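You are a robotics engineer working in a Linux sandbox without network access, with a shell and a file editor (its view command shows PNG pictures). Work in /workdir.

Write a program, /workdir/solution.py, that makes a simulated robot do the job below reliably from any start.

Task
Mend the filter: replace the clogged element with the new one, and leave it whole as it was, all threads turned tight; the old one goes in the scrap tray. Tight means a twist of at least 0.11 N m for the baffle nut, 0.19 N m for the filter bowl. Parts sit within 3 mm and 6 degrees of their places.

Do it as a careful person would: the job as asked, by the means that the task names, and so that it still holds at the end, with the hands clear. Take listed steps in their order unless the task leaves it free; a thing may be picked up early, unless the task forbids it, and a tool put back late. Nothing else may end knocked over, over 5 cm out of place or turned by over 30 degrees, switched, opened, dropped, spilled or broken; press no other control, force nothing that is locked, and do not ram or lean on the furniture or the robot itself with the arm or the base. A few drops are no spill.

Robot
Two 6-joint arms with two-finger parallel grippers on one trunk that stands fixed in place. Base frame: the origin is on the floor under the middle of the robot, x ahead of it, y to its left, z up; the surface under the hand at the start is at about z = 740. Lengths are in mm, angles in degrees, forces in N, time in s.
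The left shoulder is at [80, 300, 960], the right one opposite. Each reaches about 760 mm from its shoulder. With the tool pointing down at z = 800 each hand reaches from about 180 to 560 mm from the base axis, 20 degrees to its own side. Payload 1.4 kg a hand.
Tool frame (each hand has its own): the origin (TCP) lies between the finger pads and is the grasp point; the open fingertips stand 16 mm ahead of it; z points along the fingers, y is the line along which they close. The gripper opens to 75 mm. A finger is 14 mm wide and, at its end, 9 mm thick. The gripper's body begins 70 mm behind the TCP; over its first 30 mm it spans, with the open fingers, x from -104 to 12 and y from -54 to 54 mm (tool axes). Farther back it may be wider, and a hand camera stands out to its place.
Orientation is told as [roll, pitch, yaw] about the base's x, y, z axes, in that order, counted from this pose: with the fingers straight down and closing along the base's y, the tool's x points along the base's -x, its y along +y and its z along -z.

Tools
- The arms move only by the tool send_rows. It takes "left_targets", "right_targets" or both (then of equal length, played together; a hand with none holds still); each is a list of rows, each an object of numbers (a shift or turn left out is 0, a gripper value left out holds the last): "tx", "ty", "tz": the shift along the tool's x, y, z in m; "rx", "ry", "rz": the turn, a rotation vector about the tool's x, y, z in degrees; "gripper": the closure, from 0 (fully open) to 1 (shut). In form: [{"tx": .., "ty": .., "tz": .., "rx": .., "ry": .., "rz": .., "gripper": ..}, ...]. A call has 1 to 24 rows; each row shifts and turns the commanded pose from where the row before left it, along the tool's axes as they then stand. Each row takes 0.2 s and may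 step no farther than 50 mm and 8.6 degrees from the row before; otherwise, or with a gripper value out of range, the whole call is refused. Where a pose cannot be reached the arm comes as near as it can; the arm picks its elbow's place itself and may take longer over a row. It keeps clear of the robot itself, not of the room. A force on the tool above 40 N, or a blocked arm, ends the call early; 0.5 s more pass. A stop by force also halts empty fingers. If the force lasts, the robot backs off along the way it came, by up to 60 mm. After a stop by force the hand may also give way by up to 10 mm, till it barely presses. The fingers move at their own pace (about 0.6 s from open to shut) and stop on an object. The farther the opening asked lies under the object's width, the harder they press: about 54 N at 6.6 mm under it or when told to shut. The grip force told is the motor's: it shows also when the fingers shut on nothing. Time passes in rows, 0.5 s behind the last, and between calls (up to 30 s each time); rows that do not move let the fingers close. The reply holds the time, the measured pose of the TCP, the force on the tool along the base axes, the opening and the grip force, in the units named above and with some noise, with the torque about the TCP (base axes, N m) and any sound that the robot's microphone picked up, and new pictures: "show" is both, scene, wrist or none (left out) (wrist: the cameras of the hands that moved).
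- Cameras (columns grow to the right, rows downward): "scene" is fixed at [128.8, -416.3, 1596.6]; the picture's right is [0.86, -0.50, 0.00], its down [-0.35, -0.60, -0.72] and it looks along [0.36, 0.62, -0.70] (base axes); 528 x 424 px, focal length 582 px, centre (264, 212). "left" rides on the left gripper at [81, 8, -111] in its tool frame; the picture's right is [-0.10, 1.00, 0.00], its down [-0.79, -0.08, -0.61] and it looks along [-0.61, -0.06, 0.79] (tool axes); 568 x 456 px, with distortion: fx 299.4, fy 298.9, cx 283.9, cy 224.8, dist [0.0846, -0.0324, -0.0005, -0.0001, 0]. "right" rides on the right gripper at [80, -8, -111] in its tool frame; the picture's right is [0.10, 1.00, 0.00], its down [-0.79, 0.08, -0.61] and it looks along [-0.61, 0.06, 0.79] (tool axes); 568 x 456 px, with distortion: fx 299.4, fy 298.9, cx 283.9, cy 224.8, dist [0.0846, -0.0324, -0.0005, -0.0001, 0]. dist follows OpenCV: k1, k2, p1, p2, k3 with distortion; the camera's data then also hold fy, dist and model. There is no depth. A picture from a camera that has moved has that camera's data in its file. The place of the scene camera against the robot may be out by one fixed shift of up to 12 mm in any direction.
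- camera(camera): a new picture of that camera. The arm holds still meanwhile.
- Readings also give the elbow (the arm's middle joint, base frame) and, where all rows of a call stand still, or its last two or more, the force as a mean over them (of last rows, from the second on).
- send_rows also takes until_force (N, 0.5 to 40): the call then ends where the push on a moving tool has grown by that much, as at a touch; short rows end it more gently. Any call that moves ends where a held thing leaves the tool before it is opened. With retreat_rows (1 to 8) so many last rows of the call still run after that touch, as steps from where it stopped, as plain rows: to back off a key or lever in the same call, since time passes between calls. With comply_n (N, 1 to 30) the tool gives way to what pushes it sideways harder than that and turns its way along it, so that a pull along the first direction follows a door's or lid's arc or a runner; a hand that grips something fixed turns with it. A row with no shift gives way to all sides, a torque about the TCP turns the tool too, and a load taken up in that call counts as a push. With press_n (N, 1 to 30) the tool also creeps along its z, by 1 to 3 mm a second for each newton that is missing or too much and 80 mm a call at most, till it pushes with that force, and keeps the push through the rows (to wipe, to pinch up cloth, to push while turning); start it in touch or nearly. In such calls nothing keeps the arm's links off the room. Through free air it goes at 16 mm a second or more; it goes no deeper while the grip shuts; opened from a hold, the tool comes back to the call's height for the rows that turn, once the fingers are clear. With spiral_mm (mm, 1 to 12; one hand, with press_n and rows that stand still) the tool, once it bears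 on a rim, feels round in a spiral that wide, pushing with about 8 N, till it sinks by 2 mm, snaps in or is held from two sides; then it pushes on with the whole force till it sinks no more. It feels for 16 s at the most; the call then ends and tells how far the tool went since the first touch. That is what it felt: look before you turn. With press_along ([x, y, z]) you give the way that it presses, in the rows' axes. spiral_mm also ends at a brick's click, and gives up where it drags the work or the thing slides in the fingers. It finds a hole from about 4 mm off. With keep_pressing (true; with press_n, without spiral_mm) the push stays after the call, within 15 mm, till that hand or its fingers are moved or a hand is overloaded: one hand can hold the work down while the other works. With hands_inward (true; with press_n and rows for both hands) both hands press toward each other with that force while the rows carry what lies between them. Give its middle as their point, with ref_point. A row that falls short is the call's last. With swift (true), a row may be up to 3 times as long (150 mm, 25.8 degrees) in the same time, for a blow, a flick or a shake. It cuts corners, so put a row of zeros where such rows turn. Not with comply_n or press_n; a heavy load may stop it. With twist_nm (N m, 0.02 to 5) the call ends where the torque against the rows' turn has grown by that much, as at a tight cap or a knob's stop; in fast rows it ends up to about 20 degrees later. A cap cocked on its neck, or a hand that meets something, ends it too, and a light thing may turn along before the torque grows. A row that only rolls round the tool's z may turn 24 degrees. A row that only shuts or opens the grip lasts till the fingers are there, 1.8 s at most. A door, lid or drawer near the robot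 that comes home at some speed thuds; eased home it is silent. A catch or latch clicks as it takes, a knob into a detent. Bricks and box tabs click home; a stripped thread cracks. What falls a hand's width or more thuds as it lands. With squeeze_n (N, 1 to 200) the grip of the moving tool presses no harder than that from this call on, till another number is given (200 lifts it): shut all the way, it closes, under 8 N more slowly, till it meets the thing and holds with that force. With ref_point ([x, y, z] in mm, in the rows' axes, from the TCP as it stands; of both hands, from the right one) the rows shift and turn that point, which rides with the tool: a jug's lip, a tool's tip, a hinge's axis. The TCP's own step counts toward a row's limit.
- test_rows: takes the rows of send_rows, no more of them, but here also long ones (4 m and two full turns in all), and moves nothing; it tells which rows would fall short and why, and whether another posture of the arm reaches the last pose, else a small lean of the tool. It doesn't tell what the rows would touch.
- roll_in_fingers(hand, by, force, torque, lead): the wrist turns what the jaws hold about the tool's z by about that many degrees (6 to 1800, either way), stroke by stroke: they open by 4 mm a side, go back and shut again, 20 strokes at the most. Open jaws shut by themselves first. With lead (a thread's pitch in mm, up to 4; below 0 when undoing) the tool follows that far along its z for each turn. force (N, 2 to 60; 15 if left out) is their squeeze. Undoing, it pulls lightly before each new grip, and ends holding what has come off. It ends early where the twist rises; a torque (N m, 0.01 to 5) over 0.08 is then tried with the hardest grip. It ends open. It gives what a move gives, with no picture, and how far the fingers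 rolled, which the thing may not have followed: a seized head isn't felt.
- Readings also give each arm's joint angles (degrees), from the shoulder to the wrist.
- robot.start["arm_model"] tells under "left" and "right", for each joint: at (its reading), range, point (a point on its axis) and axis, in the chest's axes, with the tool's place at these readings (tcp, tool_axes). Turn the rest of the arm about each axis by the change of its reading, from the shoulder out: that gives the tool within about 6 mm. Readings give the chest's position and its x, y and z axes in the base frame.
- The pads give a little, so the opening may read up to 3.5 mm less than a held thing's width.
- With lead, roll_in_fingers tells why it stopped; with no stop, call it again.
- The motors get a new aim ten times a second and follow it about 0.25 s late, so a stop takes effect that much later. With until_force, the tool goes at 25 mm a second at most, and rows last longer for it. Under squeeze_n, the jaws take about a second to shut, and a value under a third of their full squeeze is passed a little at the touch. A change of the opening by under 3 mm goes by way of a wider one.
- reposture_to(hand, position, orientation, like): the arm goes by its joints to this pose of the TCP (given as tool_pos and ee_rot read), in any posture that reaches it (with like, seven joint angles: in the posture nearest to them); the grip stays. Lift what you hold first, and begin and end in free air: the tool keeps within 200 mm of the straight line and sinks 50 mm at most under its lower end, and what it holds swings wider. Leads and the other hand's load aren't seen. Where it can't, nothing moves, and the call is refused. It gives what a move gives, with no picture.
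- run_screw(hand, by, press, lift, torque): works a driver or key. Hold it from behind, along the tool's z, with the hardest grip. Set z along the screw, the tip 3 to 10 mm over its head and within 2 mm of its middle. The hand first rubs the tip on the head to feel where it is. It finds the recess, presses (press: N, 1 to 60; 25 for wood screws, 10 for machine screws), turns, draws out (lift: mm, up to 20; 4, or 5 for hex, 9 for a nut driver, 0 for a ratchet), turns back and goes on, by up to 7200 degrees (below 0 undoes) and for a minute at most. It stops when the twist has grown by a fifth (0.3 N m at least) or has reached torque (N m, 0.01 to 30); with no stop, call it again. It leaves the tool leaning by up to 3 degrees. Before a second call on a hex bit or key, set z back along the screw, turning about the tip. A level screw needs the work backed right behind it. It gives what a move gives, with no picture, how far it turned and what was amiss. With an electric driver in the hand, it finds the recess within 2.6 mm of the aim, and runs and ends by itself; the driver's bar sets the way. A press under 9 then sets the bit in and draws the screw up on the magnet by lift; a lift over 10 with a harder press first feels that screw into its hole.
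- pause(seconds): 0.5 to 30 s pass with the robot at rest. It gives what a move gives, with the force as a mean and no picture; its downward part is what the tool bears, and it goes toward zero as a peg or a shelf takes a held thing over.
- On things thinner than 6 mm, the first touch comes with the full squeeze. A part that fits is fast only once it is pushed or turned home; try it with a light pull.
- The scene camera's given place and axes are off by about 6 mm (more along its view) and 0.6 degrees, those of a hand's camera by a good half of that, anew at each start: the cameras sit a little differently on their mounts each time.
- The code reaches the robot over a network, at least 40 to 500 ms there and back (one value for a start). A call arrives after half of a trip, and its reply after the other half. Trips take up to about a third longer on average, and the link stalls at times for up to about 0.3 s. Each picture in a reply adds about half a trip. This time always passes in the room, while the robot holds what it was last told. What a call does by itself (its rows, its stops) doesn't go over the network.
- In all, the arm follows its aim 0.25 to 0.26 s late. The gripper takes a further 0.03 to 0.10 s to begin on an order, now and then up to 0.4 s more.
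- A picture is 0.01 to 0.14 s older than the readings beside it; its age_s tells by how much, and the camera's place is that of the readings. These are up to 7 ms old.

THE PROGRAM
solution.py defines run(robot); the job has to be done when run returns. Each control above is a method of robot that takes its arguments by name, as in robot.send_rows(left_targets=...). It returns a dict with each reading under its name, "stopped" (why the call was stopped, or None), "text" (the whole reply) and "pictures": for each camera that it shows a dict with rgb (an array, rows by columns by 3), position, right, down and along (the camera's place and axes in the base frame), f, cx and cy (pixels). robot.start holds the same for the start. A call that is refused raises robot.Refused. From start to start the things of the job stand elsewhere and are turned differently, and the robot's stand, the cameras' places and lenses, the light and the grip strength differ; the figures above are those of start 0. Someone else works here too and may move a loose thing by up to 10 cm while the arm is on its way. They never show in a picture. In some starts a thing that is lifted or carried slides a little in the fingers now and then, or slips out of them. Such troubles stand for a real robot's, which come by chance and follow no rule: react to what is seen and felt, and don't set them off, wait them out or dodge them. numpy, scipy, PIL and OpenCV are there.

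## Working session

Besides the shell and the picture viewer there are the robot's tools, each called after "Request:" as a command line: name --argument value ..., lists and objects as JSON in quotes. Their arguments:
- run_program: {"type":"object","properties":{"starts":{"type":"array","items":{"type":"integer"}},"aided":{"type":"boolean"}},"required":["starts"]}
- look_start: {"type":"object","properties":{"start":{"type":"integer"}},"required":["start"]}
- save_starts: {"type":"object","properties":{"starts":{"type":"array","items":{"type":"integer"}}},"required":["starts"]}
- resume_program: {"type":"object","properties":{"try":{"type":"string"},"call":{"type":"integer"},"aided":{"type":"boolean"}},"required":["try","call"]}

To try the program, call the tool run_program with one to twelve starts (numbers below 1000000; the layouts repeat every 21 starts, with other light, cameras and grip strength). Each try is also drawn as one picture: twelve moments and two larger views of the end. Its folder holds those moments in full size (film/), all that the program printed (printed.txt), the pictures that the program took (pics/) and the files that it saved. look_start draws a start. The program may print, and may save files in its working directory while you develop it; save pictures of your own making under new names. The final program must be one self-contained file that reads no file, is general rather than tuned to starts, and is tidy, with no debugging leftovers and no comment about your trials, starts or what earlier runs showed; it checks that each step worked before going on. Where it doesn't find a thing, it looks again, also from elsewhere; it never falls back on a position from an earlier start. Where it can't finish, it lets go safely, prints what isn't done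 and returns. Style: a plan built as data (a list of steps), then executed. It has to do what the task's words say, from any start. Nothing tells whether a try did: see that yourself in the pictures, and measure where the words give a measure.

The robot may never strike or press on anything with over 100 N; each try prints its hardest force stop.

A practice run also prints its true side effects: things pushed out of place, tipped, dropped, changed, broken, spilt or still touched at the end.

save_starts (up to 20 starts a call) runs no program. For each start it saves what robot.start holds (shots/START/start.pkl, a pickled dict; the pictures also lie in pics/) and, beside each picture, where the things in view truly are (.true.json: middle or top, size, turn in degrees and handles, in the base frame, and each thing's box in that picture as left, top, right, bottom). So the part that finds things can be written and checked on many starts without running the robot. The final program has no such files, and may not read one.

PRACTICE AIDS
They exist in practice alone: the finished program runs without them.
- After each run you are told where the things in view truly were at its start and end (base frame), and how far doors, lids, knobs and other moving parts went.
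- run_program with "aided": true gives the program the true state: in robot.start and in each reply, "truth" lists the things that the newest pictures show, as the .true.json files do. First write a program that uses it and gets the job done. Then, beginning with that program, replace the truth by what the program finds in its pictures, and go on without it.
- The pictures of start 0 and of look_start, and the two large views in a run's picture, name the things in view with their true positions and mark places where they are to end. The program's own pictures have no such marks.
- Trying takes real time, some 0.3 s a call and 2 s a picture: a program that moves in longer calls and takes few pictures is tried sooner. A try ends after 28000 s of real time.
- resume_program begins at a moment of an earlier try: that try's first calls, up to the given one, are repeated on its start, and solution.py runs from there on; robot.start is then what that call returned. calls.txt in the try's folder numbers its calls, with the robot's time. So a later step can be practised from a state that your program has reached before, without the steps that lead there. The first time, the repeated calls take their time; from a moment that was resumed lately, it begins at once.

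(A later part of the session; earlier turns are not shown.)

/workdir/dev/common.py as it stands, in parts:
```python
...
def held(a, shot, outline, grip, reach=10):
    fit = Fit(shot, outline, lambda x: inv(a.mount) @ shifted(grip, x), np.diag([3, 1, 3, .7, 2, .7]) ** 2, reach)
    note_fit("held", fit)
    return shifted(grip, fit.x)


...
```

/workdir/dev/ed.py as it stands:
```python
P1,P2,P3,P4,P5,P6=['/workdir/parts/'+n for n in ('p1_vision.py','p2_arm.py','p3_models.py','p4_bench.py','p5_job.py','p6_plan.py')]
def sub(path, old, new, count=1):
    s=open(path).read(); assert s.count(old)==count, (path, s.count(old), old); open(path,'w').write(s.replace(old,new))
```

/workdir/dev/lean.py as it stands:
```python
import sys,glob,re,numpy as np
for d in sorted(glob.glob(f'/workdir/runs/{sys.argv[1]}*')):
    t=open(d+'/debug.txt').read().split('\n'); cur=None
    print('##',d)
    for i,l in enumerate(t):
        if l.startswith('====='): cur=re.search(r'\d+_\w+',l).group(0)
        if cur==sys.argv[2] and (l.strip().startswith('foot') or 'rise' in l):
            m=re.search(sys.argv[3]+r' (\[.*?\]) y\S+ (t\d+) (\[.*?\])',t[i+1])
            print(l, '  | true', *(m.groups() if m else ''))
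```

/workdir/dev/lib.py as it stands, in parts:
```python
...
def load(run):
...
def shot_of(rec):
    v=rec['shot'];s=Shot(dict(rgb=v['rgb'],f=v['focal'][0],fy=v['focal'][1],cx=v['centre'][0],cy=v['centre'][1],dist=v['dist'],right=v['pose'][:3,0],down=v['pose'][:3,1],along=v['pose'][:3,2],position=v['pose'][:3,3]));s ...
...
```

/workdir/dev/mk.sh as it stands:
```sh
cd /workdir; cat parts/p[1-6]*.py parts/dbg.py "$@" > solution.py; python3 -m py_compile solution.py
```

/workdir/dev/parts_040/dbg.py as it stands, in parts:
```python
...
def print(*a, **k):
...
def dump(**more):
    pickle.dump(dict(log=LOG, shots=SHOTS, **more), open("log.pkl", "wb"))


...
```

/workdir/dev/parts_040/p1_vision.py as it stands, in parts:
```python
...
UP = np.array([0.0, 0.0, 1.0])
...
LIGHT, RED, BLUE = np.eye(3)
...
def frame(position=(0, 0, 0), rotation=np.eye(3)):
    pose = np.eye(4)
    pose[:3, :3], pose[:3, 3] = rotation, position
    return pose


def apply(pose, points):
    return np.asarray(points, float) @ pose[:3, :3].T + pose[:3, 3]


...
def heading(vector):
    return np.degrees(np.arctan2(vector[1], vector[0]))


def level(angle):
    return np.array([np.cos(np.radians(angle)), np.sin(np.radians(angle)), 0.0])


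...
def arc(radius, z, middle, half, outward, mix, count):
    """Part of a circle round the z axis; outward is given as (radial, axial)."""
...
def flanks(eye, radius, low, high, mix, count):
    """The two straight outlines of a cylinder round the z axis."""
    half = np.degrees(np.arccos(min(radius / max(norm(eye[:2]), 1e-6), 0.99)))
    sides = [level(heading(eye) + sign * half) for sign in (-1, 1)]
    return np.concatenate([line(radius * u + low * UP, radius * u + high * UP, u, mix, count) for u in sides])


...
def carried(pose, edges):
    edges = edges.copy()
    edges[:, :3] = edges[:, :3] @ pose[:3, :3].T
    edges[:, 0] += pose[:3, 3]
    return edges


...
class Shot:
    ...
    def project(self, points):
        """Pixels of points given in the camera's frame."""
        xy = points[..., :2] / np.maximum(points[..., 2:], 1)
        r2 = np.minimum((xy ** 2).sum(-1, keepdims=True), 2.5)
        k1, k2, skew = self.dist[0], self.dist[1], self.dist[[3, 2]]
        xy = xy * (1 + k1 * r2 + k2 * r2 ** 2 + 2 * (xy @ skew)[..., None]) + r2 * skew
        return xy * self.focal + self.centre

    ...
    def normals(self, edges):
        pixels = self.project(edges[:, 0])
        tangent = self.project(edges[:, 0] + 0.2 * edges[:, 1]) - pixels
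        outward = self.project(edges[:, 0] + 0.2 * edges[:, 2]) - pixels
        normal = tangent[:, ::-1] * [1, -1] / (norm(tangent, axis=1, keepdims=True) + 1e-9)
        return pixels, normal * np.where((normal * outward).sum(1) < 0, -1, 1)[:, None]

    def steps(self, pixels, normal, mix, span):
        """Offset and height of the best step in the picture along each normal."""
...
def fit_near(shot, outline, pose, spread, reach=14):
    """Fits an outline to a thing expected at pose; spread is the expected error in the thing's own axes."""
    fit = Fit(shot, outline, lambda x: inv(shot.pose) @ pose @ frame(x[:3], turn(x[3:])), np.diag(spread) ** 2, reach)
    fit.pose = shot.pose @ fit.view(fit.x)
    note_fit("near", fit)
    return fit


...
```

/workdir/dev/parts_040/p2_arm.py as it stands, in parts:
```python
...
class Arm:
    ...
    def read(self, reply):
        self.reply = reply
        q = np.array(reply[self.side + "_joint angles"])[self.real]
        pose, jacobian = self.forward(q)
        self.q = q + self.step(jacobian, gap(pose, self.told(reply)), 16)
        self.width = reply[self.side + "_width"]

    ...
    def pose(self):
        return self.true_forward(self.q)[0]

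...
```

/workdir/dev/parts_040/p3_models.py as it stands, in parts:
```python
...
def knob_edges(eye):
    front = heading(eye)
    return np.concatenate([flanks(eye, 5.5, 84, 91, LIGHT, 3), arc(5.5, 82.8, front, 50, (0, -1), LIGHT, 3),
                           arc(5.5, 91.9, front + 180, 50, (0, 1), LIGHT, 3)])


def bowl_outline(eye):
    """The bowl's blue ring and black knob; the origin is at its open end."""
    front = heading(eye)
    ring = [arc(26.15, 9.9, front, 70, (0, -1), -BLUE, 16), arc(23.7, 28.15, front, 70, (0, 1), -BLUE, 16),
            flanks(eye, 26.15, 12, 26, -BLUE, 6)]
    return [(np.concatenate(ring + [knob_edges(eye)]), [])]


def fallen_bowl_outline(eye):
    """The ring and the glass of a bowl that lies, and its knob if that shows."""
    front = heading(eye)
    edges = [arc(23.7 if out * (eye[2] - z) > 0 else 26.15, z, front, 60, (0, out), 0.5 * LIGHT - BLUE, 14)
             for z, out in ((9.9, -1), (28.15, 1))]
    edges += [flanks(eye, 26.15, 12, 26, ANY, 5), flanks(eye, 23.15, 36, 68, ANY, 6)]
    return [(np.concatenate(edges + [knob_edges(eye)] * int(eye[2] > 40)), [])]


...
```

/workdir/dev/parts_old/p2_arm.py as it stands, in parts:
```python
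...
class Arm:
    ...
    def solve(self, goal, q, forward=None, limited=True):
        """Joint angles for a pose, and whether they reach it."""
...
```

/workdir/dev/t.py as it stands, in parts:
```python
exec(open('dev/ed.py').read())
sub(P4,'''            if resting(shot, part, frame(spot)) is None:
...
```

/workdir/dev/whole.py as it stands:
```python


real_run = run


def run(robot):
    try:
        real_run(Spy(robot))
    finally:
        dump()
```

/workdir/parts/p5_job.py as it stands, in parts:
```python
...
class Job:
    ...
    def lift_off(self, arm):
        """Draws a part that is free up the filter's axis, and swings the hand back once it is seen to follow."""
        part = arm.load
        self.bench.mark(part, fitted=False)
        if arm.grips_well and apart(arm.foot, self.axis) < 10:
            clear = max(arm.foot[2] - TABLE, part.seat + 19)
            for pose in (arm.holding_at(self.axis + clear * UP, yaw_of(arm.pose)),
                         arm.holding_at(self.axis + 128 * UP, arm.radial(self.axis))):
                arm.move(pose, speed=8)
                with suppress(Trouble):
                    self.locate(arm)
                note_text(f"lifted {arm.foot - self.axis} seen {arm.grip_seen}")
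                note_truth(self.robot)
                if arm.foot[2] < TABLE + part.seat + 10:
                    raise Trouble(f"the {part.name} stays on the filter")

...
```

View /workdir/dev/z.png

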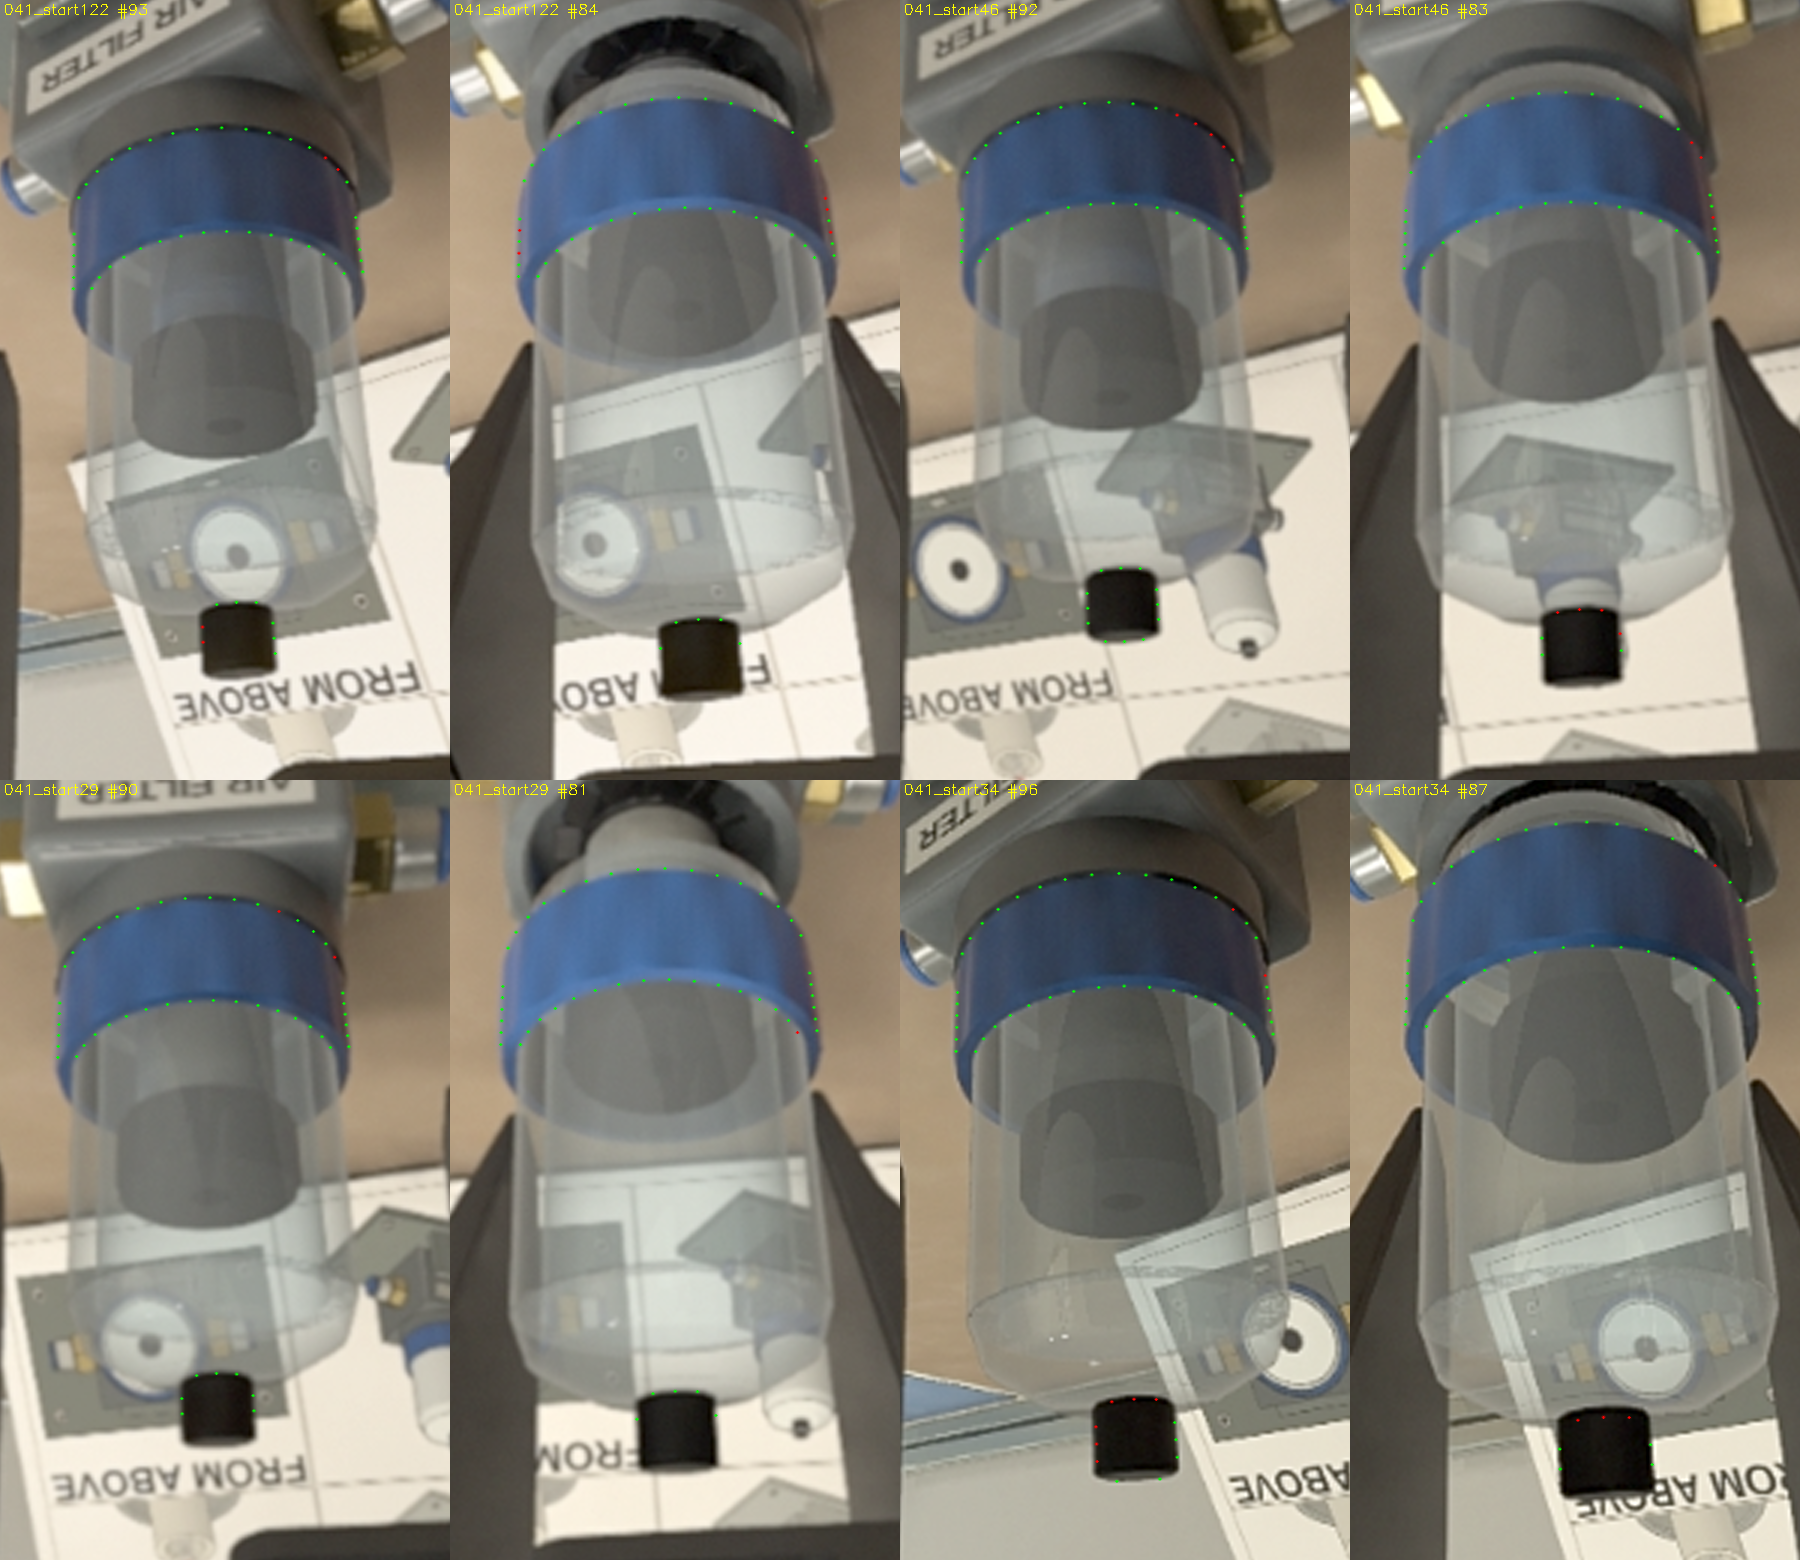

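```bash
cd /workdir && cat > dev/kb3.py <<'E'
exec(open('/workdir/dev/lib.py').read())
note_fit=lambda *a:None
import re
def model(p):
    r1,z1,r2,z2,rf,kr,kl,kh=p
    def outline(eye):
        front=heading(eye)
        return [(np.concatenate([arc(r1,z1,front,70,(0,-1),-BLUE,16),arc(r2,z2,front,70,(0,1),-BLUE,16),flanks(eye,rf,12,26,-BLUE,6),
          flanks(eye,kr,84,90.5,LIGHT,3),arc(kr,kl,front,50,(0,-1),LIGHT,3),arc(kr,kh,front+180,50,(0,1),LIGHT,3)]),[])]
    return outline
P0=np.array([26.15,9.9,23.7,28.15,26.15,5.5,82.8,91.9])
import os
if os.path.exists('/tmp/kb.pkl'): seated,held=pickle.load(open('/tmp/kb.pkl','rb'))
else:
    seated=[];held=[]
    for run in sorted(glob.glob('/workdir/runs/041*')+glob.glob('/workdir/runs/034*')):
        S=load(run.split('/')[-1])['shots']
        log=open(run+'/debug.txt').read().split('\n');cur=None;sec={}
        for l in log:
            if l.startswith('====='): cur=re.search(r'\d+_\w+',l).group(0)
            m=re.search(r'fit#(\d+)',l)
            if m: sec[int(m.group(1))]=cur
        first=[i for i in sorted(sec) if sec[i]=='1_take_off'][:3]
        for i in first+[len(S)-1]:
            loc=[f for f in S[i]['fits'] if f[0]=='locate']
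            if loc and loc[-1][3]>0.75: seated.append((run[-12:],S[i],loc[-1][1]@frame(58*UP)))
        hs=[]
        for i in sorted(sec):
            if sec[i]=='6_put_on':
                loc=[f for f in S[i]['fits'] if f[0]=='locate']; near=[f for f in S[i]['fits'] if f[0]=='near']
                tr=[t for t in S[i]['truth'] or [] if t['name']=='filter bowl' and 'centre' in t]
                if loc and near and loc[-1][3]>0.7 and tr: hs.append((S[i],loc[-1][1],near[-1][1],tr[0]))
        held.append((run[-12:],hs))
    pickle.dump((seated,held),open('/tmp/kb.pkl','wb'))
def calibrate(p,free):
    for it in range(4):
        A=[];b=[]
        for name,r,view in seated:
            shot=shot_of(r);eye=inv(view)[:3,3]
            e=model(p)(eye)[0][0];px,n=shot.normals(carried(view,e));off,h=shot.steps(px,n,e[:,3],2.5)
            ok=(h>3)&(np.abs(off)<2.2)
            J=np.array([((shot.project(apply(view,model(p+.01*s)(eye)[0][0][:,0]))-px)*n).sum(1)/.01 for s in np.eye(8)]).T
            A.append(J[ok]);b.append(off[ok])
        A=np.vstack(A);b=np.concatenate(b);d=np.zeros(8)
        for _ in range(4):
            w=1/(1+((b-A@d)/.6)**2)
            d[free]=np.linalg.solve(A[:,free].T@(A[:,free]*w[:,None])+1e-2*np.eye(len(free)),A[:,free].T@(w*b))
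        p=p+d
    return p
def evaluate(p,verbose=False):
    errs=[];foots=[]
    for name,hs in held:
        e=[];fo=[]
        for r,fview,bview,tr in hs:
            shot=shot_of(r);shot.pose=inv(fview);pose=shot.pose@bview
            for _ in range(2):
                f=fit_near(shot,model(p),pose,[4,1,4,1,4,0.01],0);pose=f.pose
            away=level(heading(-shot.pose[:3,3]))
            lean=np.degrees(pose[:3,2]@away); side=np.degrees(pose[:3,2]@np.cross(UP,away))
            true=np.sqrt(max(tr['tilt']**2-side**2,0))
            e.append(lean-true); fo.append((pose[:3,3]@away,pose[2,3],tr['tilt']))
        if e:
            errs.append(np.mean(e))
            if verbose: print(name,np.round(e,1),np.round(fo[-1],1))
            if fo[-1][2]==0: foots.append(fo[-1][:2])
    print(p,'lean err mean %.2f sd %.2f'%(np.mean(errs),np.std(errs)),'seated foot',np.mean(foots,0),np.std(foots,0))
if __name__=='__main__':
    print(len(seated))
    evaluate(P0)
    for free in ([5,6,7],[1,3,4,5,6,7],[0,1,2,3,4,5,6,7]):
        p=calibrate(P0,free); evaluate(p,free==[1,3,4,5,6,7])
E
python3 dev/kb3.py
```

```text
80Traceback (most recent call last):
  File "/workdir/dev/kb3.py", line 69, in <module>
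    evaluate(P0)
    ~~~~~~~~^^^^
  File "/workdir/dev/kb3.py", line 55, in evaluate
    shot=shot_of(r);shot.pose=inv(fview);pose=shot.pose@bview
  File "<string>", line 16, in shot_of
  File "/workdir/parts/p1_vision.py", line 145, in __init__
    r, g, b = np.moveaxis(self.rgb.astype(np.float32), 2, 0)
              ~~~~~~~~~~~^^^^^^^^^^^^^^^^^^^^^^^^^^^^^^^^^^^
    source = normalize_axis_tuple(source, a.ndim, 'source')
    axis = tuple(normalize_axis_index(ax, ndim, argname) for ax in axis)
    axis = tuple(normalize_axis_index(ax, ndim, argname) for ax in axis)
                 ~~~~~~~~~~~~~~~~~~~~^^^^^^^^^^^^^^^^^^^
numpy.exceptions.AxisError: source: axis 2 is out of bounds for array of dimension 0
```

```bash
cd /workdir && python3 - <<'E'
s=open('dev/kb3.py').read()
s=s.replace("def calibrate(","seated=[x for x in seated if x[1]['shot']['rgb'] is not None]; held=[(n,[x for x in hs if x[0]['shot']['rgb'] is not None]) for n,hs in held]\ndef calibrate(")
open('dev/kb3.py','w').write(s)
E
python3 dev/kb3.py
```

```text
76
[26.15  9.9  23.7  28.15 26.15  5.5  82.8  91.9 ] lean err mean -1.93 sd 0.48 seated foot [ 1.09 64.39] [0.17 0.24]
[26.15  9.9  23.7  28.15 26.15  5.77 82.3  91.68] lean err mean -2.31 sd 0.36 seated foot [ 0.57 65.15] [0.14 0.24]
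/034_start24 [ 0.6 -0.1 -0.3  0.1  0.2  0.2  0.1  1.2  0.2  0.5] [ 0.2 64.2  0. ]
/034_start29 [-0.9 -0.5 -0.9 -0.  -0.1 -0.9 -0.8  0.1  0.2 -0.4  0.1  0.   0.1  0.2] [ 0.2 64.3  0. ]
/034_start36 [-0.5 -0.  -0.1 -0.8 -0.2  0.1 -0.6  0.2  0.6  0.8  0.9  0.6] [ 0.3 64.2  0. ]
/034_start37 [ 0.1 -0.9 -1.  -0.2  0.2 -0.7 -0.1  0.2  0.5  0.6 -0.1  0.1] [ 0.4 64.1  0. ]
/034_start38 [-0.8 -0.2 -0.3  0.1  0.2  0.1 -0.2 -0.4 -0.4 -0.5 -0.1 -0.8] [ 0.5 64.2  0. ]
/034_start39 [-0.6 -0.9 -0.3 -0.9 -0.9  0.1 -0.8 -0.2 -0.1  0.1] [ 0.4 64.2  0. ]
/034_start40 [-0.7 -0.2 -1.5 -0.9 -0.6 -0.8 -0.6 -0.7 -0.6 -0.3 -0.2] [ 0.2 64.4  0. ]
/034_start41 [ 0.  -0.7 -0.6 -0.3 -0.  -0.8 -0.1 -0.2 -0.2 -0.8 -0.9] [ 0.5 64.3  0. ]
/034_start42 [-1.2 -0.5 -1.3 -0.6 -0.4 -0.8 -0.  -0.7 -0.5 -0.5] [ 0.2 64.3  0. ]
/034_start45 [-1.9 -1.6 -1.3 -0.6 -0.4 -0.4 -0.3 -0.1 -0.2] [ 0.4 64.2  0. ]
/034_start53 [-0.6 -0.6 -0.9 -1.1 -1.  -0.5  0.  -0.5 -0.   0.1  0.5  0.3  0.3] [ 0.3 64.2  0. ]
041_start117 [-0.7 -0.6 -1.2 -1.  -0.5  0.  -0.4 -0.4  0.1  0.7  0.3] [ 0.3 64.1  0. ]
041_start122 [-0.9 -1.3 -0.6 -1.6 -1.4 -1.2 -1.1 -0.4 -0.6 -0.6 -0.7 -1.1] [ 0.4 64.5  0. ]
041_start123 [-1.2 -0.8 -1.1  0.  -0.  -0.1 -0.1  0.2 -0.3  0.1] [ 0.4 64.1  0. ]
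041_start125 [-0.7 -1.2 -0.8 -1.5 -0.9 -1.3 -1.5 -1.4 -1.1 -0.9 -0.8 -0.7 -1.2] [ 0.4 64.5  0. ]
/041_start29 [-0.8 -0.4 -1.  -0.6 -1.  -0.6 -0.2  0.1  0.2 -0.5 -0.4 -0. ] [ 0.2 64.3  0. ]
/041_start34 [-0.2 -0.5 -0.7 -0.1 -0.1  0.  -0.1 -0.7 -0.8 -0.9 -0.8 -1.  -0.7] [ 0.3 64.2  0. ]
/041_start46 [-1.2 -0.8 -1.2 -0.6 -0.5 -0.8 -0.8 -0.9 -1.  -1.  -1.2 -1. ] [ 0.1 64.6  0. ]
/041_start53 [-0.9 -0.8 -1.1 -0.1 -1.  -0.2 -0.2 -0.  -0.3 -0.2  0.2] [ 0.4 64.2  0. ]
[26.15  9.94 23.7  27.69 26.26  5.77 82.3  91.68] lean err mean -0.45 sd 0.33 seated foot [ 0.33 64.27] [0.11 0.14]
[26.47 10.3  23.83 27.82 26.26  5.77 82.3  91.68] lean err mean -0.75 sd 0.30 seated foot [ 0.47 64.36] [0.11 0.14]
```

```bash
cd /workdir && python3 - <<'E'
exec(open('dev/ed.py').read())
sub(P3,'''    return np.concatenate([flanks(eye, 5.5, 84, 91, LIGHT, 3), arc(5.5, 82.8, front, 50, (0, -1), LIGHT, 3),
                           arc(5.5, 91.9, front + 180, 50, (0, 1), LIGHT, 3)])''','''    return np.concatenate([flanks(eye, 5.75, 84, 90.5, LIGHT, 3), arc(5.75, 82.3, front, 50, (0, -1), LIGHT, 3),
                           arc(5.75, 91.7, front + 180, 50, (0, 1), LIGHT, 3)])''')
sub(P3,'''arc(23.7, 28.15, front, 70, (0, 1), -BLUE, 16),
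            flanks(eye, 26.15, 12, 26, -BLUE, 6)]''','''arc(23.7, 27.65, front, 70, (0, 1), -BLUE, 16),
            flanks(eye, 26.25, 12, 26, -BLUE, 6)]''')
sub(P3,"((9.9, -1), (28.15, 1))","((9.9, -1), (27.65, 1))")
E
python3 dev/lean.py 041 5_put_on "baffle nut" | cut -c1-150 | head -80
```

```text
## /workdir/runs/041_start117
    foot [-35.53  28.13 144.92] lean [ 0.78 -0.04] tilt 29.3   | true [401.0, -27.0, 892.0] t1 [885.0, 899.0]
    foot [ -2.74  -0.24 112.78] lean [0.69 0.05] tilt 29.2   | true [433.0, -55.0, 860.0] t1 [853.0, 867.0]
    foot [  0.33  -0.51 113.24] lean [ 0.12 -0.11] tilt 29.3   | true [436.0, -55.0, 860.0] t0 [854.0, 867.0]
    foot [ -3.52   0.23 103.39] lean [0.71 0.07] tilt 29.3   | true [433.0, -54.0, 851.0] t1 [844.0, 857.0]
    foot [ -0.86  -0.08 104.03] lean [-0.06  0.17] tilt 29.1   | true [435.0, -55.0, 851.0] t0 [845.0, 858.0]
    foot [ -0.9    0.04 104.08] lean [-0.06  0.19] tilt 29.1   | true [435.0, -55.0, 851.0] t0 [844.0, 858.0]
    foot [  0.38  -0.17 101.61] lean [-0.18  0.22] tilt 29.0   | true [437.0, -55.0, 848.0] t0 [842.0, 855.0]
    rise 1.6   | true
    rise 1.7   | true
## /workdir/runs/041_start122
    foot [-46.51  13.13 149.59] lean [0.31 0.57] tilt 30.2   | true [451.0, 82.0, 897.0] t0 [890.0, 903.0]
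    foot [ -3.2   -1.14 111.82] lean [0.65 0.62] tilt 30.3   | true [494.0, 69.0, 859.0] t1 [852.0, 866.0]
    foot [ -1.73  -0.39 109.91] lean [0.38 0.36] tilt 30.3   | true [496.0, 70.0, 857.0] t0 [850.0, 864.0]
    foot [ -2.78   0.39 105.95] lean [0.63 0.25] tilt 30.2   | true [495.0, 70.0, 853.0] t1 [846.0, 860.0]
    foot [ -0.73  -0.67 106.24] lean [0.13 0.41] tilt 30.2   | true [497.0, 69.0, 853.0] t0 [847.0, 860.0]
    foot [ -0.5   -0.73 106.26] lean [0.09 0.42] tilt 30.2   | true [497.0, 69.0, 853.0] t0 [847.0, 860.0]
    foot [ -0.1    0.29 101.74] lean [0.25 0.16] tilt 30.0   | true [498.0, 70.0, 848.0] t0 [842.0, 855.0]
    rise 1.8   | true
    rise 2.2   | true
## /workdir/runs/041_start123
    foot [-41.47  20.72 147.99] lean [-0.75 -1.24] tilt 29.4   | true [395.0, -35.0, 895.0] t1 [888.0, 902.0]
    foot [ -2.13  -0.57 114.25] lean [-0.63 -1.28] tilt 29.4   | true [434.0, -56.0, 861.0] t1 [854.0, 868.0]
    foot [ -1.51  -0.8  107.63] lean [-0.62 -1.28] tilt 29.4   | true [435.0, -56.0, 854.0] t1 [848.0, 861.0]
    foot [  0.05   0.08 106.8 ] lean [-0.98 -1.69] tilt 29.3   | true [436.0, -55.0, 854.0] t2 [847.0, 861.0]
    foot [  0.09   0.06 106.75] lean [-0.97 -1.67] tilt 29.2   | true [436.0, -55.0, 854.0] t2 [847.0, 861.0]
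    foot [  0.42   0.15 101.74] lean [-0.7  -1.81] tilt 29.1   | true [437.0, -55.0, 848.0] t0 [842.0, 855.0]
    rise 1.9   | true
    rise 2.4   | true
## /workdir/runs/041_start125
    foot [-46.45  19.89 145.09] lean [ 0.62 -1.65] tilt 30.9   | true [450.0, 38.0, 892.0] t1 [885.0, 899.0]
    foot [ -1.6   -0.29 113.92] lean [-0.37 -1.12] tilt 30.7   | true [496.0, 19.0, 861.0] t1 [854.0, 868.0]
    foot [ -1.83   0.03 106.03] lean [-0.51 -1.02] tilt 30.5   | true [496.0, 20.0, 853.0] t1 [846.0, 860.0]
    foot [ -0.77  -0.71 105.89] lean [-0.82 -0.82] tilt 30.4   | true [497.0, 19.0, 853.0] t1 [846.0, 860.0]
    foot [ -0.7   -0.65 105.81] lean [-0.86 -0.77] tilt 30.4   | true [497.0, 19.0, 853.0] t1 [846.0, 860.0]
    foot [ -0.16   0.42 101.73] lean [-0.6  -1.06] tilt 30.4   | true [498.0, 20.0, 848.0] t0 [842.0, 855.0]
    rise 1.0   | true
    rise 1.0   | true
## /workdir/runs/041_start29
    foot [-36.84  23.72 151.35] lean [0.4  0.21] tilt 29.7   | true [399.0, -32.0, 899.0] t1 [892.0, 905.0]
    foot [ -2.33   0.77 114.52] lean [0.58 0.18] tilt 29.8   | true [434.0, -54.0, 861.0] t1 [855.0, 868.0]
    foot [ -2.74   3.13 104.56] lean [ 0.83 -0.21] tilt 29.6   | true [434.0, -52.0, 852.0] t1 [845.0, 858.0]
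    foot [  2.56  -2.37 106.86] lean [-0.31  0.94] tilt 29.7   | true [439.0, -57.0, 854.0] t1 [847.0, 861.0]
    foot [  0.89  -0.69 105.93] lean [0.15 0.54] tilt 29.7   | true [437.0, -55.0, 853.0] t1 [846.0, 860.0]
    foot [  0.94  -0.74 105.92] lean [0.21 0.55] tilt 29.7   | true [437.0, -55.0, 853.0] t1 [846.0, 860.0]
    foot [  0.38  -0.13 102.6 ] lean [0.37 0.38] tilt 29.6   | true [437.0, -55.0, 850.0] t1 [843.0, 856.0]
    rise 1.9   | true
    rise 2.3   | true
## /workdir/runs/041_start34
    foot [-46.45  16.75 147.93] lean [ 0.26 -0.87] tilt 30.4   | true [451.0, 36.0, 894.0] t1 [887.0, 901.0]
    foot [ -4.43  -0.53 112.15] lean [ 0.31 -1.07] tilt 30.4   | true [494.0, 19.0, 858.0] t1 [851.0, 865.0]
    foot [ -0.65  -0.57 113.81] lean [-0.65 -1.13] tilt 30.4   | true [498.0, 19.0, 859.0] t1 [852.0, 866.0]
    foot [ -2.78  -0.85 105.6 ] lean [ 0.07 -0.97] tilt 30.3   | true [496.0, 18.0, 851.0] t1 [845.0, 858.0]
    foot [  0.68  -2.35 106.68] lean [-0.86 -0.62] tilt 30.3   | true [499.0, 17.0, 852.0] t1 [845.0, 859.0]
    foot [  0.17   0.75 106.34] lean [-0.82 -1.39] tilt 30.2   | true [499.0, 20.0, 852.0] t2 [845.0, 859.0]
    foot [  0.18   0.82 106.41] lean [-0.84 -1.38] tilt 30.2   | true [499.0, 20.0, 852.0] t2 [845.0, 859.0]
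    foot [ -0.33   0.59 102.42] lean [-0.44 -1.25] tilt 30.1   | true [498.0, 20.0, 848.0] t0 [842.0, 855.0]
    rise 1.5   | true
    rise 1.5   | true
## /workdir/runs/041_start46
    foot [-51.48  14.72 141.7 ] lean [ 1.71 -0.76] tilt 29.7   | true [446.0, 134.0, 889.0] t2 [882.0, 896.0]
    foot [ -3.29  -1.42 111.33] lean [ 0.75 -0.57] tilt 29.6   | true [494.0, 119.0, 858.0] t1 [851.0, 865.0]
    foot [ -0.92  -1.38 111.82] lean [ 0.3  -0.67] tilt 29.6   | true [496.0, 119.0, 859.0] t1 [852.0, 866.0]
    foot [ -4.02  -0.61 104.77] lean [ 0.41 -0.18] tilt 29.5   | true [493.0, 119.0, 852.0] t1 [845.0, 858.0]
    foot [  0.22  -1.96 106.01] lean [-0.55  0.05] tilt 29.4   | true [498.0, 118.0, 853.0] t1 [846.0, 860.0]
    foot [  0.45  -0.04 106.  ] lean [-0.63 -0.43] tilt 29.4   | true [498.0, 120.0, 853.0] t1 [846.0, 860.0]
    foot [  0.5   -0.01 106.  ] lean [-0.61 -0.44] tilt 29.4   | true [498.0, 120.0, 853.0] t1 [846.0, 860.0]
    foot [  0.58   0.07 101.51] lean [-0.22 -0.52] tilt 29.4   | true [498.0, 120.0, 848.0] t0 [842.0, 855.0]
    rise 2.0   | true
    rise 2.4   | true
## /workdir/runs/041_start53
    foot [-35.87  25.63 146.99] lean [ 0.11 -1.33] tilt 30.3   | true [402.0, -28.0, 894.0] t1 [887.0, 901.0]
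    foot [ -2.45   0.64 111.23] lean [-0.09 -1.19] tilt 30.3   | true [434.0, -54.0, 858.0] t1 [851.0, 865.0]
    foot [ -1.31  -0.29 111.61] lean [-0.36 -0.96] tilt 30.2   | true [435.0, -55.0, 858.0] t1 [851.0, 865.0]
    foot [ -1.81   0.21 104.93] lean [-0.2  -1.12] tilt 30.1   | true [435.0, -55.0, 852.0] t1 [845.0, 859.0]
    foot [ -0.39  -0.63 104.78] lean [-0.46 -0.95] tilt 30.0   | true [436.0, -56.0, 851.0] t1 [845.0, 858.0]
    foot [ -0.26  -0.67 104.67] lean [-0.42 -0.93] tilt 30.0   | true [436.0, -56.0, 851.0] t1 [845.0, 858.0]
    foot [  0.52  -0.02 101.65] lean [-0.42 -0.99] tilt 29.8   | true [437.0, -55.0, 848.0] t0 [842.0, 855.0]
    rise 2.6   | true
    rise 3.0   | true
```

```bash
cd /workdir && python3 dev/lean.py 041 4_put_on "TRUTH element" | cut -c1-150 | head -90; grep -h "seated" runs/041*/debug.txt | paste - - -
```

```text
## /workdir/runs/041_start117
    foot [-32.85  32.38 148.82] lean [-0.16  0.06] tilt 30.2   | true [404.0, -23.0, 905.0] t0 [889.0, 921.0]
    foot [ -0.54   2.22 112.14] lean [ 0.49 -0.41] tilt 30.2   | true [437.0, -53.0, 868.0] t0 [852.0, 884.0]
    foot [-0.47  2.04 81.15] lean [ 0.63 -0.45] tilt 30.3   | true [436.0, -53.0, 838.0] t0 [822.0, 854.0]
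    foot [-0.86  2.18 71.12] lean [ 0.44 -0.29] tilt 30.3   | true [436.0, -53.0, 828.0] t0 [812.0, 844.0]
    foot [-0.23  1.36 70.74] lean [ 0.33 -0.21] tilt 30.4   | true [437.0, -54.0, 827.0] t1 [811.0, 843.0]
    foot [-0.32  1.36 70.59] lean [ 0.45 -0.27] tilt 30.4   | true [437.0, -54.0, 827.0] t1 [811.0, 843.0]
    foot [-0.54  0.85 63.65] lean [ 0.83 -0.48] tilt 30.4   | true [437.0, -55.0, 820.0] t0 [804.0, 836.0]
## /workdir/runs/041_start122
    foot [-50.    -2.32 148.13] lean [0.31 0.22] tilt 30.9   | true [448.0, 66.0, 904.0] t0 [888.0, 921.0]
    foot [ -2.24  -1.14 112.4 ] lean [ 0.48 -0.14] tilt 30.8   | true [496.0, 69.0, 868.0] t0 [852.0, 884.0]
    foot [ -1.5    0.09 110.85] lean [ 0.5  -0.44] tilt 30.8   | true [497.0, 70.0, 867.0] t0 [851.0, 883.0]
    foot [-2.2   0.47 81.81] lean [ 0.57 -0.13] tilt 30.8   | true [496.0, 70.0, 838.0] t0 [822.0, 854.0]
    foot [-2.2  -0.32 71.65] lean [0.45 0.02] tilt 30.8   | true [496.0, 70.0, 828.0] t0 [812.0, 844.0]
    foot [ 0.18 -1.91 72.49] lean [0.03 0.33] tilt 30.9   | true [498.0, 68.0, 829.0] t1 [813.0, 845.0]
    foot [ 0.99  0.43 72.32] lean [-0.14 -0.29] tilt 30.9   | true [499.0, 70.0, 829.0] t1 [812.0, 845.0]
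    foot [ 1.03  0.47 72.22] lean [-0.03 -0.3 ] tilt 30.8   | true [499.0, 70.0, 829.0] t1 [812.0, 845.0]
    foot [ 0.26  0.62 69.89] lean [ 0.07 -0.4 ] tilt 30.8   | true [498.0, 70.0, 826.0] t1 [810.0, 843.0]
    foot [-0.78  0.36 64.53] lean [-0.27 -0.08] tilt 30.9   | true [497.0, 70.0, 821.0] t1 [805.0, 837.0]
## /workdir/runs/041_start123
    foot [-46.15  -2.5  147.32] lean [ 0.49 -0.34] tilt 29.0   | true [391.0, -58.0, 904.0] t1 [887.0, 920.0]
    foot [ -4.34   0.66 111.54] lean [0.61 0.4 ] tilt 29.0   | true [433.0, -55.0, 867.0] t1 [851.0, 883.0]
    foot [ -0.73  -0.68 110.96] lean [-0.19  0.92] tilt 29.0   | true [437.0, -56.0, 867.0] t1 [850.0, 883.0]
    foot [-1.75  1.   79.78] lean [0.36 0.4 ] tilt 29.0   | true [435.0, -54.0, 837.0] t0 [820.0, 853.0]
    foot [-0.81 -0.2  69.81] lean [0.34 0.32] tilt 29.0   | true [436.0, -55.0, 827.0] t0 [810.0, 843.0]
    foot [-0.74 -0.34 69.73] lean [0.37 0.27] tilt 29.0   | true [436.0, -55.0, 826.0] t0 [810.0, 843.0]
    foot [-0.38 -0.28 63.32] lean [0.68 0.52] tilt 29.1   | true [436.0, -55.0, 820.0] t1 [804.0, 836.0]
## /workdir/runs/041_start125
    foot [-36.82  -4.41 152.06] lean [-0.58 -0.55] tilt 30.3   | true [463.0, 14.0, 907.0] t1 [891.0, 924.0]
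    foot [ -1.27  -0.3  110.82] lean [0.36 0.33] tilt 30.3   | true [497.0, 20.0, 867.0] t0 [851.0, 883.0]
    foot [-1.71 -0.87 80.86] lean [0.46 0.26] tilt 30.4   | true [497.0, 19.0, 837.0] t0 [821.0, 853.0]
    foot [-1.28 -0.51 72.34] lean [0.02 0.03] tilt 30.4   | true [497.0, 19.0, 828.0] t1 [812.0, 845.0]
    foot [-1.39 -0.57 72.29] lean [ 0.08 -0.02] tilt 30.4   | true [497.0, 19.0, 828.0] t1 [812.0, 845.0]
    foot [-1.42 -0.59 66.01] lean [0.25 0.12] tilt 30.4   | true [497.0, 20.0, 822.0] t0 [806.0, 838.0]
    foot [ 0.06  0.37 63.78] lean [0.72 0.38] tilt 30.4   | true [499.0, 21.0, 820.0] t0 [804.0, 836.0]
## /workdir/runs/041_start29
    foot [-29.79  30.3  147.78] lean [ 0.11 -0.03] tilt 30.3   | true [407.0, -26.0, 904.0] t1 [888.0, 920.0]
    foot [ -1.01   2.1  112.86] lean [ 0.48 -0.27] tilt 30.3   | true [436.0, -53.0, 869.0] t0 [853.0, 885.0]
    foot [-1.04  1.86 78.72] lean [ 0.78 -0.6 ] tilt 30.4   | true [436.0, -54.0, 835.0] t0 [819.0, 851.0]
    foot [-0.55  1.06 69.11] lean [0.04 0.01] tilt 30.3   | true [437.0, -54.0, 825.0] t1 [809.0, 842.0]
    foot [-0.59  1.12 69.02] lean [0.02 0.01] tilt 30.3   | true [437.0, -54.0, 825.0] t1 [809.0, 842.0]
    foot [-0.58  1.03 64.78] lean [0.1  0.06] tilt 30.3   | true [437.0, -54.0, 821.0] t1 [805.0, 837.0]
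    foot [ 0.39  0.1  63.7 ] lean [ 0.09 -0.08] tilt 30.3   | true [437.0, -55.0, 820.0] t1 [804.0, 836.0]
## /workdir/runs/041_start34
    foot [-38.8  -11.54 148.39] lean [-0.9   1.89] tilt 30.4   | true [460.0, 9.0, 904.0] t2 [888.0, 921.0]
    foot [ -2.19   2.28 113.38] lean [0.07 0.56] tilt 30.4   | true [496.0, 23.0, 869.0] t0 [853.0, 885.0]
    foot [  0.45   3.11 114.23] lean [-0.57  0.51] tilt 30.5   | true [499.0, 23.0, 869.0] t1 [853.0, 886.0]
    foot [  0.31  -0.89 110.04] lean [-0.45  1.5 ] tilt 30.5   | true [499.0, 20.0, 865.0] t2 [849.0, 882.0]
    foot [-0.13  2.55 84.54] lean [-0.16  0.28] tilt 30.5   | true [498.0, 23.0, 841.0] t1 [824.0, 857.0]
    foot [-0.08  1.82 84.2 ] lean [-0.22  0.46] tilt 30.6   | true [498.0, 22.0, 840.0] t1 [824.0, 856.0]
    foot [-1.54  0.42 71.53] lean [-0.12  0.49] tilt 30.6   | true [497.0, 21.0, 828.0] t1 [812.0, 844.0]
    foot [-0.36  0.85 71.35] lean [-0.39  0.49] tilt 30.7   | true [498.0, 21.0, 828.0] t1 [811.0, 844.0]
    foot [-0.43  0.81 71.35] lean [-0.34  0.48] tilt 30.7   | true [498.0, 21.0, 827.0] t1 [811.0, 844.0]
    foot [-1.14 -0.16 64.7 ] lean [0.06 0.86] tilt 30.6   | true [497.0, 20.0, 821.0] t1 [805.0, 837.0]
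    foot [-1.04 -0.04 63.77] lean [0.21 0.73] tilt 30.7   | true [497.0, 20.0, 820.0] t1 [804.0, 836.0]
## /workdir/runs/041_start46
    foot [-52.02  -0.1  144.92] lean [0.98 0.22] tilt 30.6   | true [446.0, 120.0, 901.0] t0 [885.0, 917.0]
    foot [ -1.65  -1.8  112.32] lean [0.68 0.71] tilt 30.6   | true [497.0, 118.0, 868.0] t0 [852.0, 884.0]
    foot [-2.75 -0.09 78.55] lean [0.53 0.53] tilt 30.7   | true [496.0, 120.0, 835.0] t0 [819.0, 851.0]
    foot [-0.27  0.37 78.51] lean [0.2 0.3] tilt 30.7   | true [498.0, 120.0, 835.0] t1 [819.0, 851.0]
    foot [-1.84  0.05 70.71] lean [0.27 0.56] tilt 30.7   | true [497.0, 120.0, 827.0] t0 [811.0, 843.0]
    foot [-0.55 -0.54 69.43] lean [0.01 0.56] tilt 30.7   | true [498.0, 120.0, 826.0] t1 [809.0, 842.0]
    foot [-0.6  -0.5  69.42] lean [-0.02  0.57] tilt 30.7   | true [498.0, 120.0, 826.0] t1 [809.0, 842.0]
    foot [-1.28 -0.14 63.77] lean [0.39 0.33] tilt 30.7   | true [497.0, 120.0, 820.0] t0 [804.0, 836.0]
## /workdir/runs/041_start53
    foot [-37.82  32.51 150.34] lean [ 0.13 -0.94] tilt 30.8   | true [401.0, -22.0, 906.0] t1 [890.0, 923.0]
    foot [ -1.47   1.   113.32] lean [-0.16 -0.65] tilt 30.9   | true [435.0, -54.0, 869.0] t1 [853.0, 885.0]
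    foot [-0.68  0.5  81.27] lean [ 0.02 -0.76] tilt 30.9   | true [436.0, -55.0, 838.0] t1 [821.0, 854.0]
    foot [-1.83  1.57 71.7 ] lean [ 0.09 -0.9 ] tilt 30.9   | true [435.0, -54.0, 828.0] t1 [812.0, 844.0]
    foot [ 1.52 -1.29 72.73] lean [-0.66 -0.32] tilt 30.9   | true [438.0, -57.0, 829.0] t2 [813.0, 846.0]
    foot [ 1.4  -1.13 72.39] lean [-0.54 -0.36] tilt 30.9   | true [438.0, -57.0, 829.0] t1 [813.0, 845.0]
    foot [ 0.44 -0.28 72.06] lean [-0.37 -0.52] tilt 30.9   | true [437.0, -56.0, 829.0] t1 [812.0, 845.0]
    foot [-0.64  0.71 64.62] lean [ 0.04 -0.81] tilt 30.9   | true [436.0, -55.0, 821.0] t1 [805.0, 837.0]
    foot [-0.7   0.65 63.56] lean [-0.1  -0.67] tilt 30.9   | true [436.0, -55.0, 820.0] t1 [804.0, 836.0]
===== fit the new element 4_leave_seated t = 731.6 wall 20:37:06 cpu 63 MB 170	CHECKPOINT 4_leave_seated call 256	    seated [-0.39  0.56 63.3 ]
===== screw the baffle nut on 5_leave_seated t = 1076.1 wall 20:44:29 cpu 75 MB 170	CHECKPOINT 5_leave_seated call 364	    seated [ 0.7  -0.47 95.19]
===== screw the bowl on 6_leave_seated t = 1354.1 wall 20:51:03 cpu 99 MB 170	CHECKPOINT 6_leave_seated call 474	    seated [ 0.29 -0.2  58.03]
===== fit the new element 4_leave_seated t = 536.6 wall 20:33:49 cpu 45 MB 168	CHECKPOINT 4_leave_seated call 216	    seated [ 0.76  0.03 63.27]
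===== screw the baffle nut on 5_leave_seated t = 854.6 wall 20:40:17 cpu 60 MB 168	CHECKPOINT 5_leave_seated call 327	    seated [ 0.47 -0.24 95.32]
===== screw the bowl on 6_leave_seated t = 1034.9 wall 20:45:09 cpu 69 MB 168	CHECKPOINT 6_leave_seated call 409	    seated [ 0.33 -0.18 57.3 ]
===== fit the new element 4_leave_seated t = 680.3 wall 20:36:42 cpu 73 MB 172	CHECKPOINT 4_leave_seated call 256	    seated [-0.43 -0.19 63.41]
===== screw the baffle nut on 5_leave_seated t = 1024.7 wall 20:44:20 cpu 94 MB 172	CHECKPOINT 5_leave_seated call 370	    seated [ 0.69 -0.25 95.36]
===== screw the bowl on 6_leave_seated t = 1219.9 wall 20:49:11 cpu 106 MB 173	CHECKPOINT 6_leave_seated call 448	    seated [ 0.36 -0.24 57.8 ]
===== fit the new element 4_leave_seated t = 524.1 wall 20:33:19 cpu 40 MB 167	CHECKPOINT 4_leave_seated call 216	    seated [-0.08  0.22 63.94]
===== screw the baffle nut on 5_leave_seated t = 813.6 wall 20:39:34 cpu 54 MB 167	CHECKPOINT 5_leave_seated call 320	    seated [ 0.57 -0.39 95.2 ]
===== screw the bowl on 6_leave_seated t = 995.9 wall 20:44:39 cpu 63 MB 168	CHECKPOINT 6_leave_seated call 409	    seated [ 0.13 -0.08 57.66]
===== fit the new element 4_leave_seated t = 564.0 wall 20:34:01 cpu 42 MB 165	CHECKPOINT 4_leave_seated call 212	    seated [ 0.57 -0.21 63.52]
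===== screw the baffle nut on 5_leave_seated t = 891.6 wall 20:40:54 cpu 59 MB 168	CHECKPOINT 5_leave_seated call 319	    seated [ 0.63 -0.59 95.26]
===== screw the bowl on 6_leave_seated t = 1089.9 wall 20:46:21 cpu 68 MB 168	CHECKPOINT 6_leave_seated call 405	    seated [ 0.33 -0.3  57.92]
===== fit the new element 4_leave_seated t = 597.4 wall 20:34:29 cpu 45 MB 167	CHECKPOINT 4_leave_seated call 229	    seated [-1.08  0.08 63.8 ]
===== screw the baffle nut on 5_leave_seated t = 918.9 wall 20:41:02 cpu 58 MB 167	CHECKPOINT 5_leave_seated call 337	    seated [ 0.02  0.04 95.71]
===== screw the bowl on 6_leave_seated t = 1120.8 wall 20:46:17 cpu 68 MB 171	CHECKPOINT 6_leave_seated call 424	    seated [ 0.38 -0.37 57.78]
===== fit the new element 4_leave_seated t = 591.3 wall 20:34:22 cpu 43 MB 166	CHECKPOINT 4_leave_seated call 212	    seated [-0.78 -0.2  63.47]
===== screw the baffle nut on 5_leave_seated t = 914.4 wall 20:40:50 cpu 56 MB 166	CHECKPOINT 5_leave_seated call 318	    seated [ 0.81 -0.21 95.16]
===== screw the bowl on 6_leave_seated t = 1119.6 wall 20:46:04 cpu 66 MB 169	CHECKPOINT 6_leave_seated call 402	    seated [ 0.36 -0.21 58.04]
===== fit the new element 4_leave_seated t = 564.0 wall 20:34:17 cpu 44 MB 167	CHECKPOINT 4_leave_seated call 222	    seated [-0.82  0.74 63.7 ]
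===== screw the baffle nut on 5_leave_seated t = 872.0 wall 20:40:44 cpu 60 MB 167	CHECKPOINT 5_leave_seated call 328	    seated [ 0.65 -0.29 95.36]
===== screw the bowl on 6_leave_seated t = 1063.6 wall 20:45:46 cpu 69 MB 169	CHECKPOINT 6_leave_seated call 414	    seated [ 0.45 -0.39 57.9 ]
```

```bash
cd /workdir && python3 - <<'E'
exec(open('dev/ed.py').read())
sub(P5,"part.seat + 19)","part.seat + 23)")
E
sh dev/mk.sh dev/whole.py; df -h /workdir | tail -1; du -sh runs
```

```text
/dev/vda        252G  8.8G   73G  11% /
6.9G	runs
```

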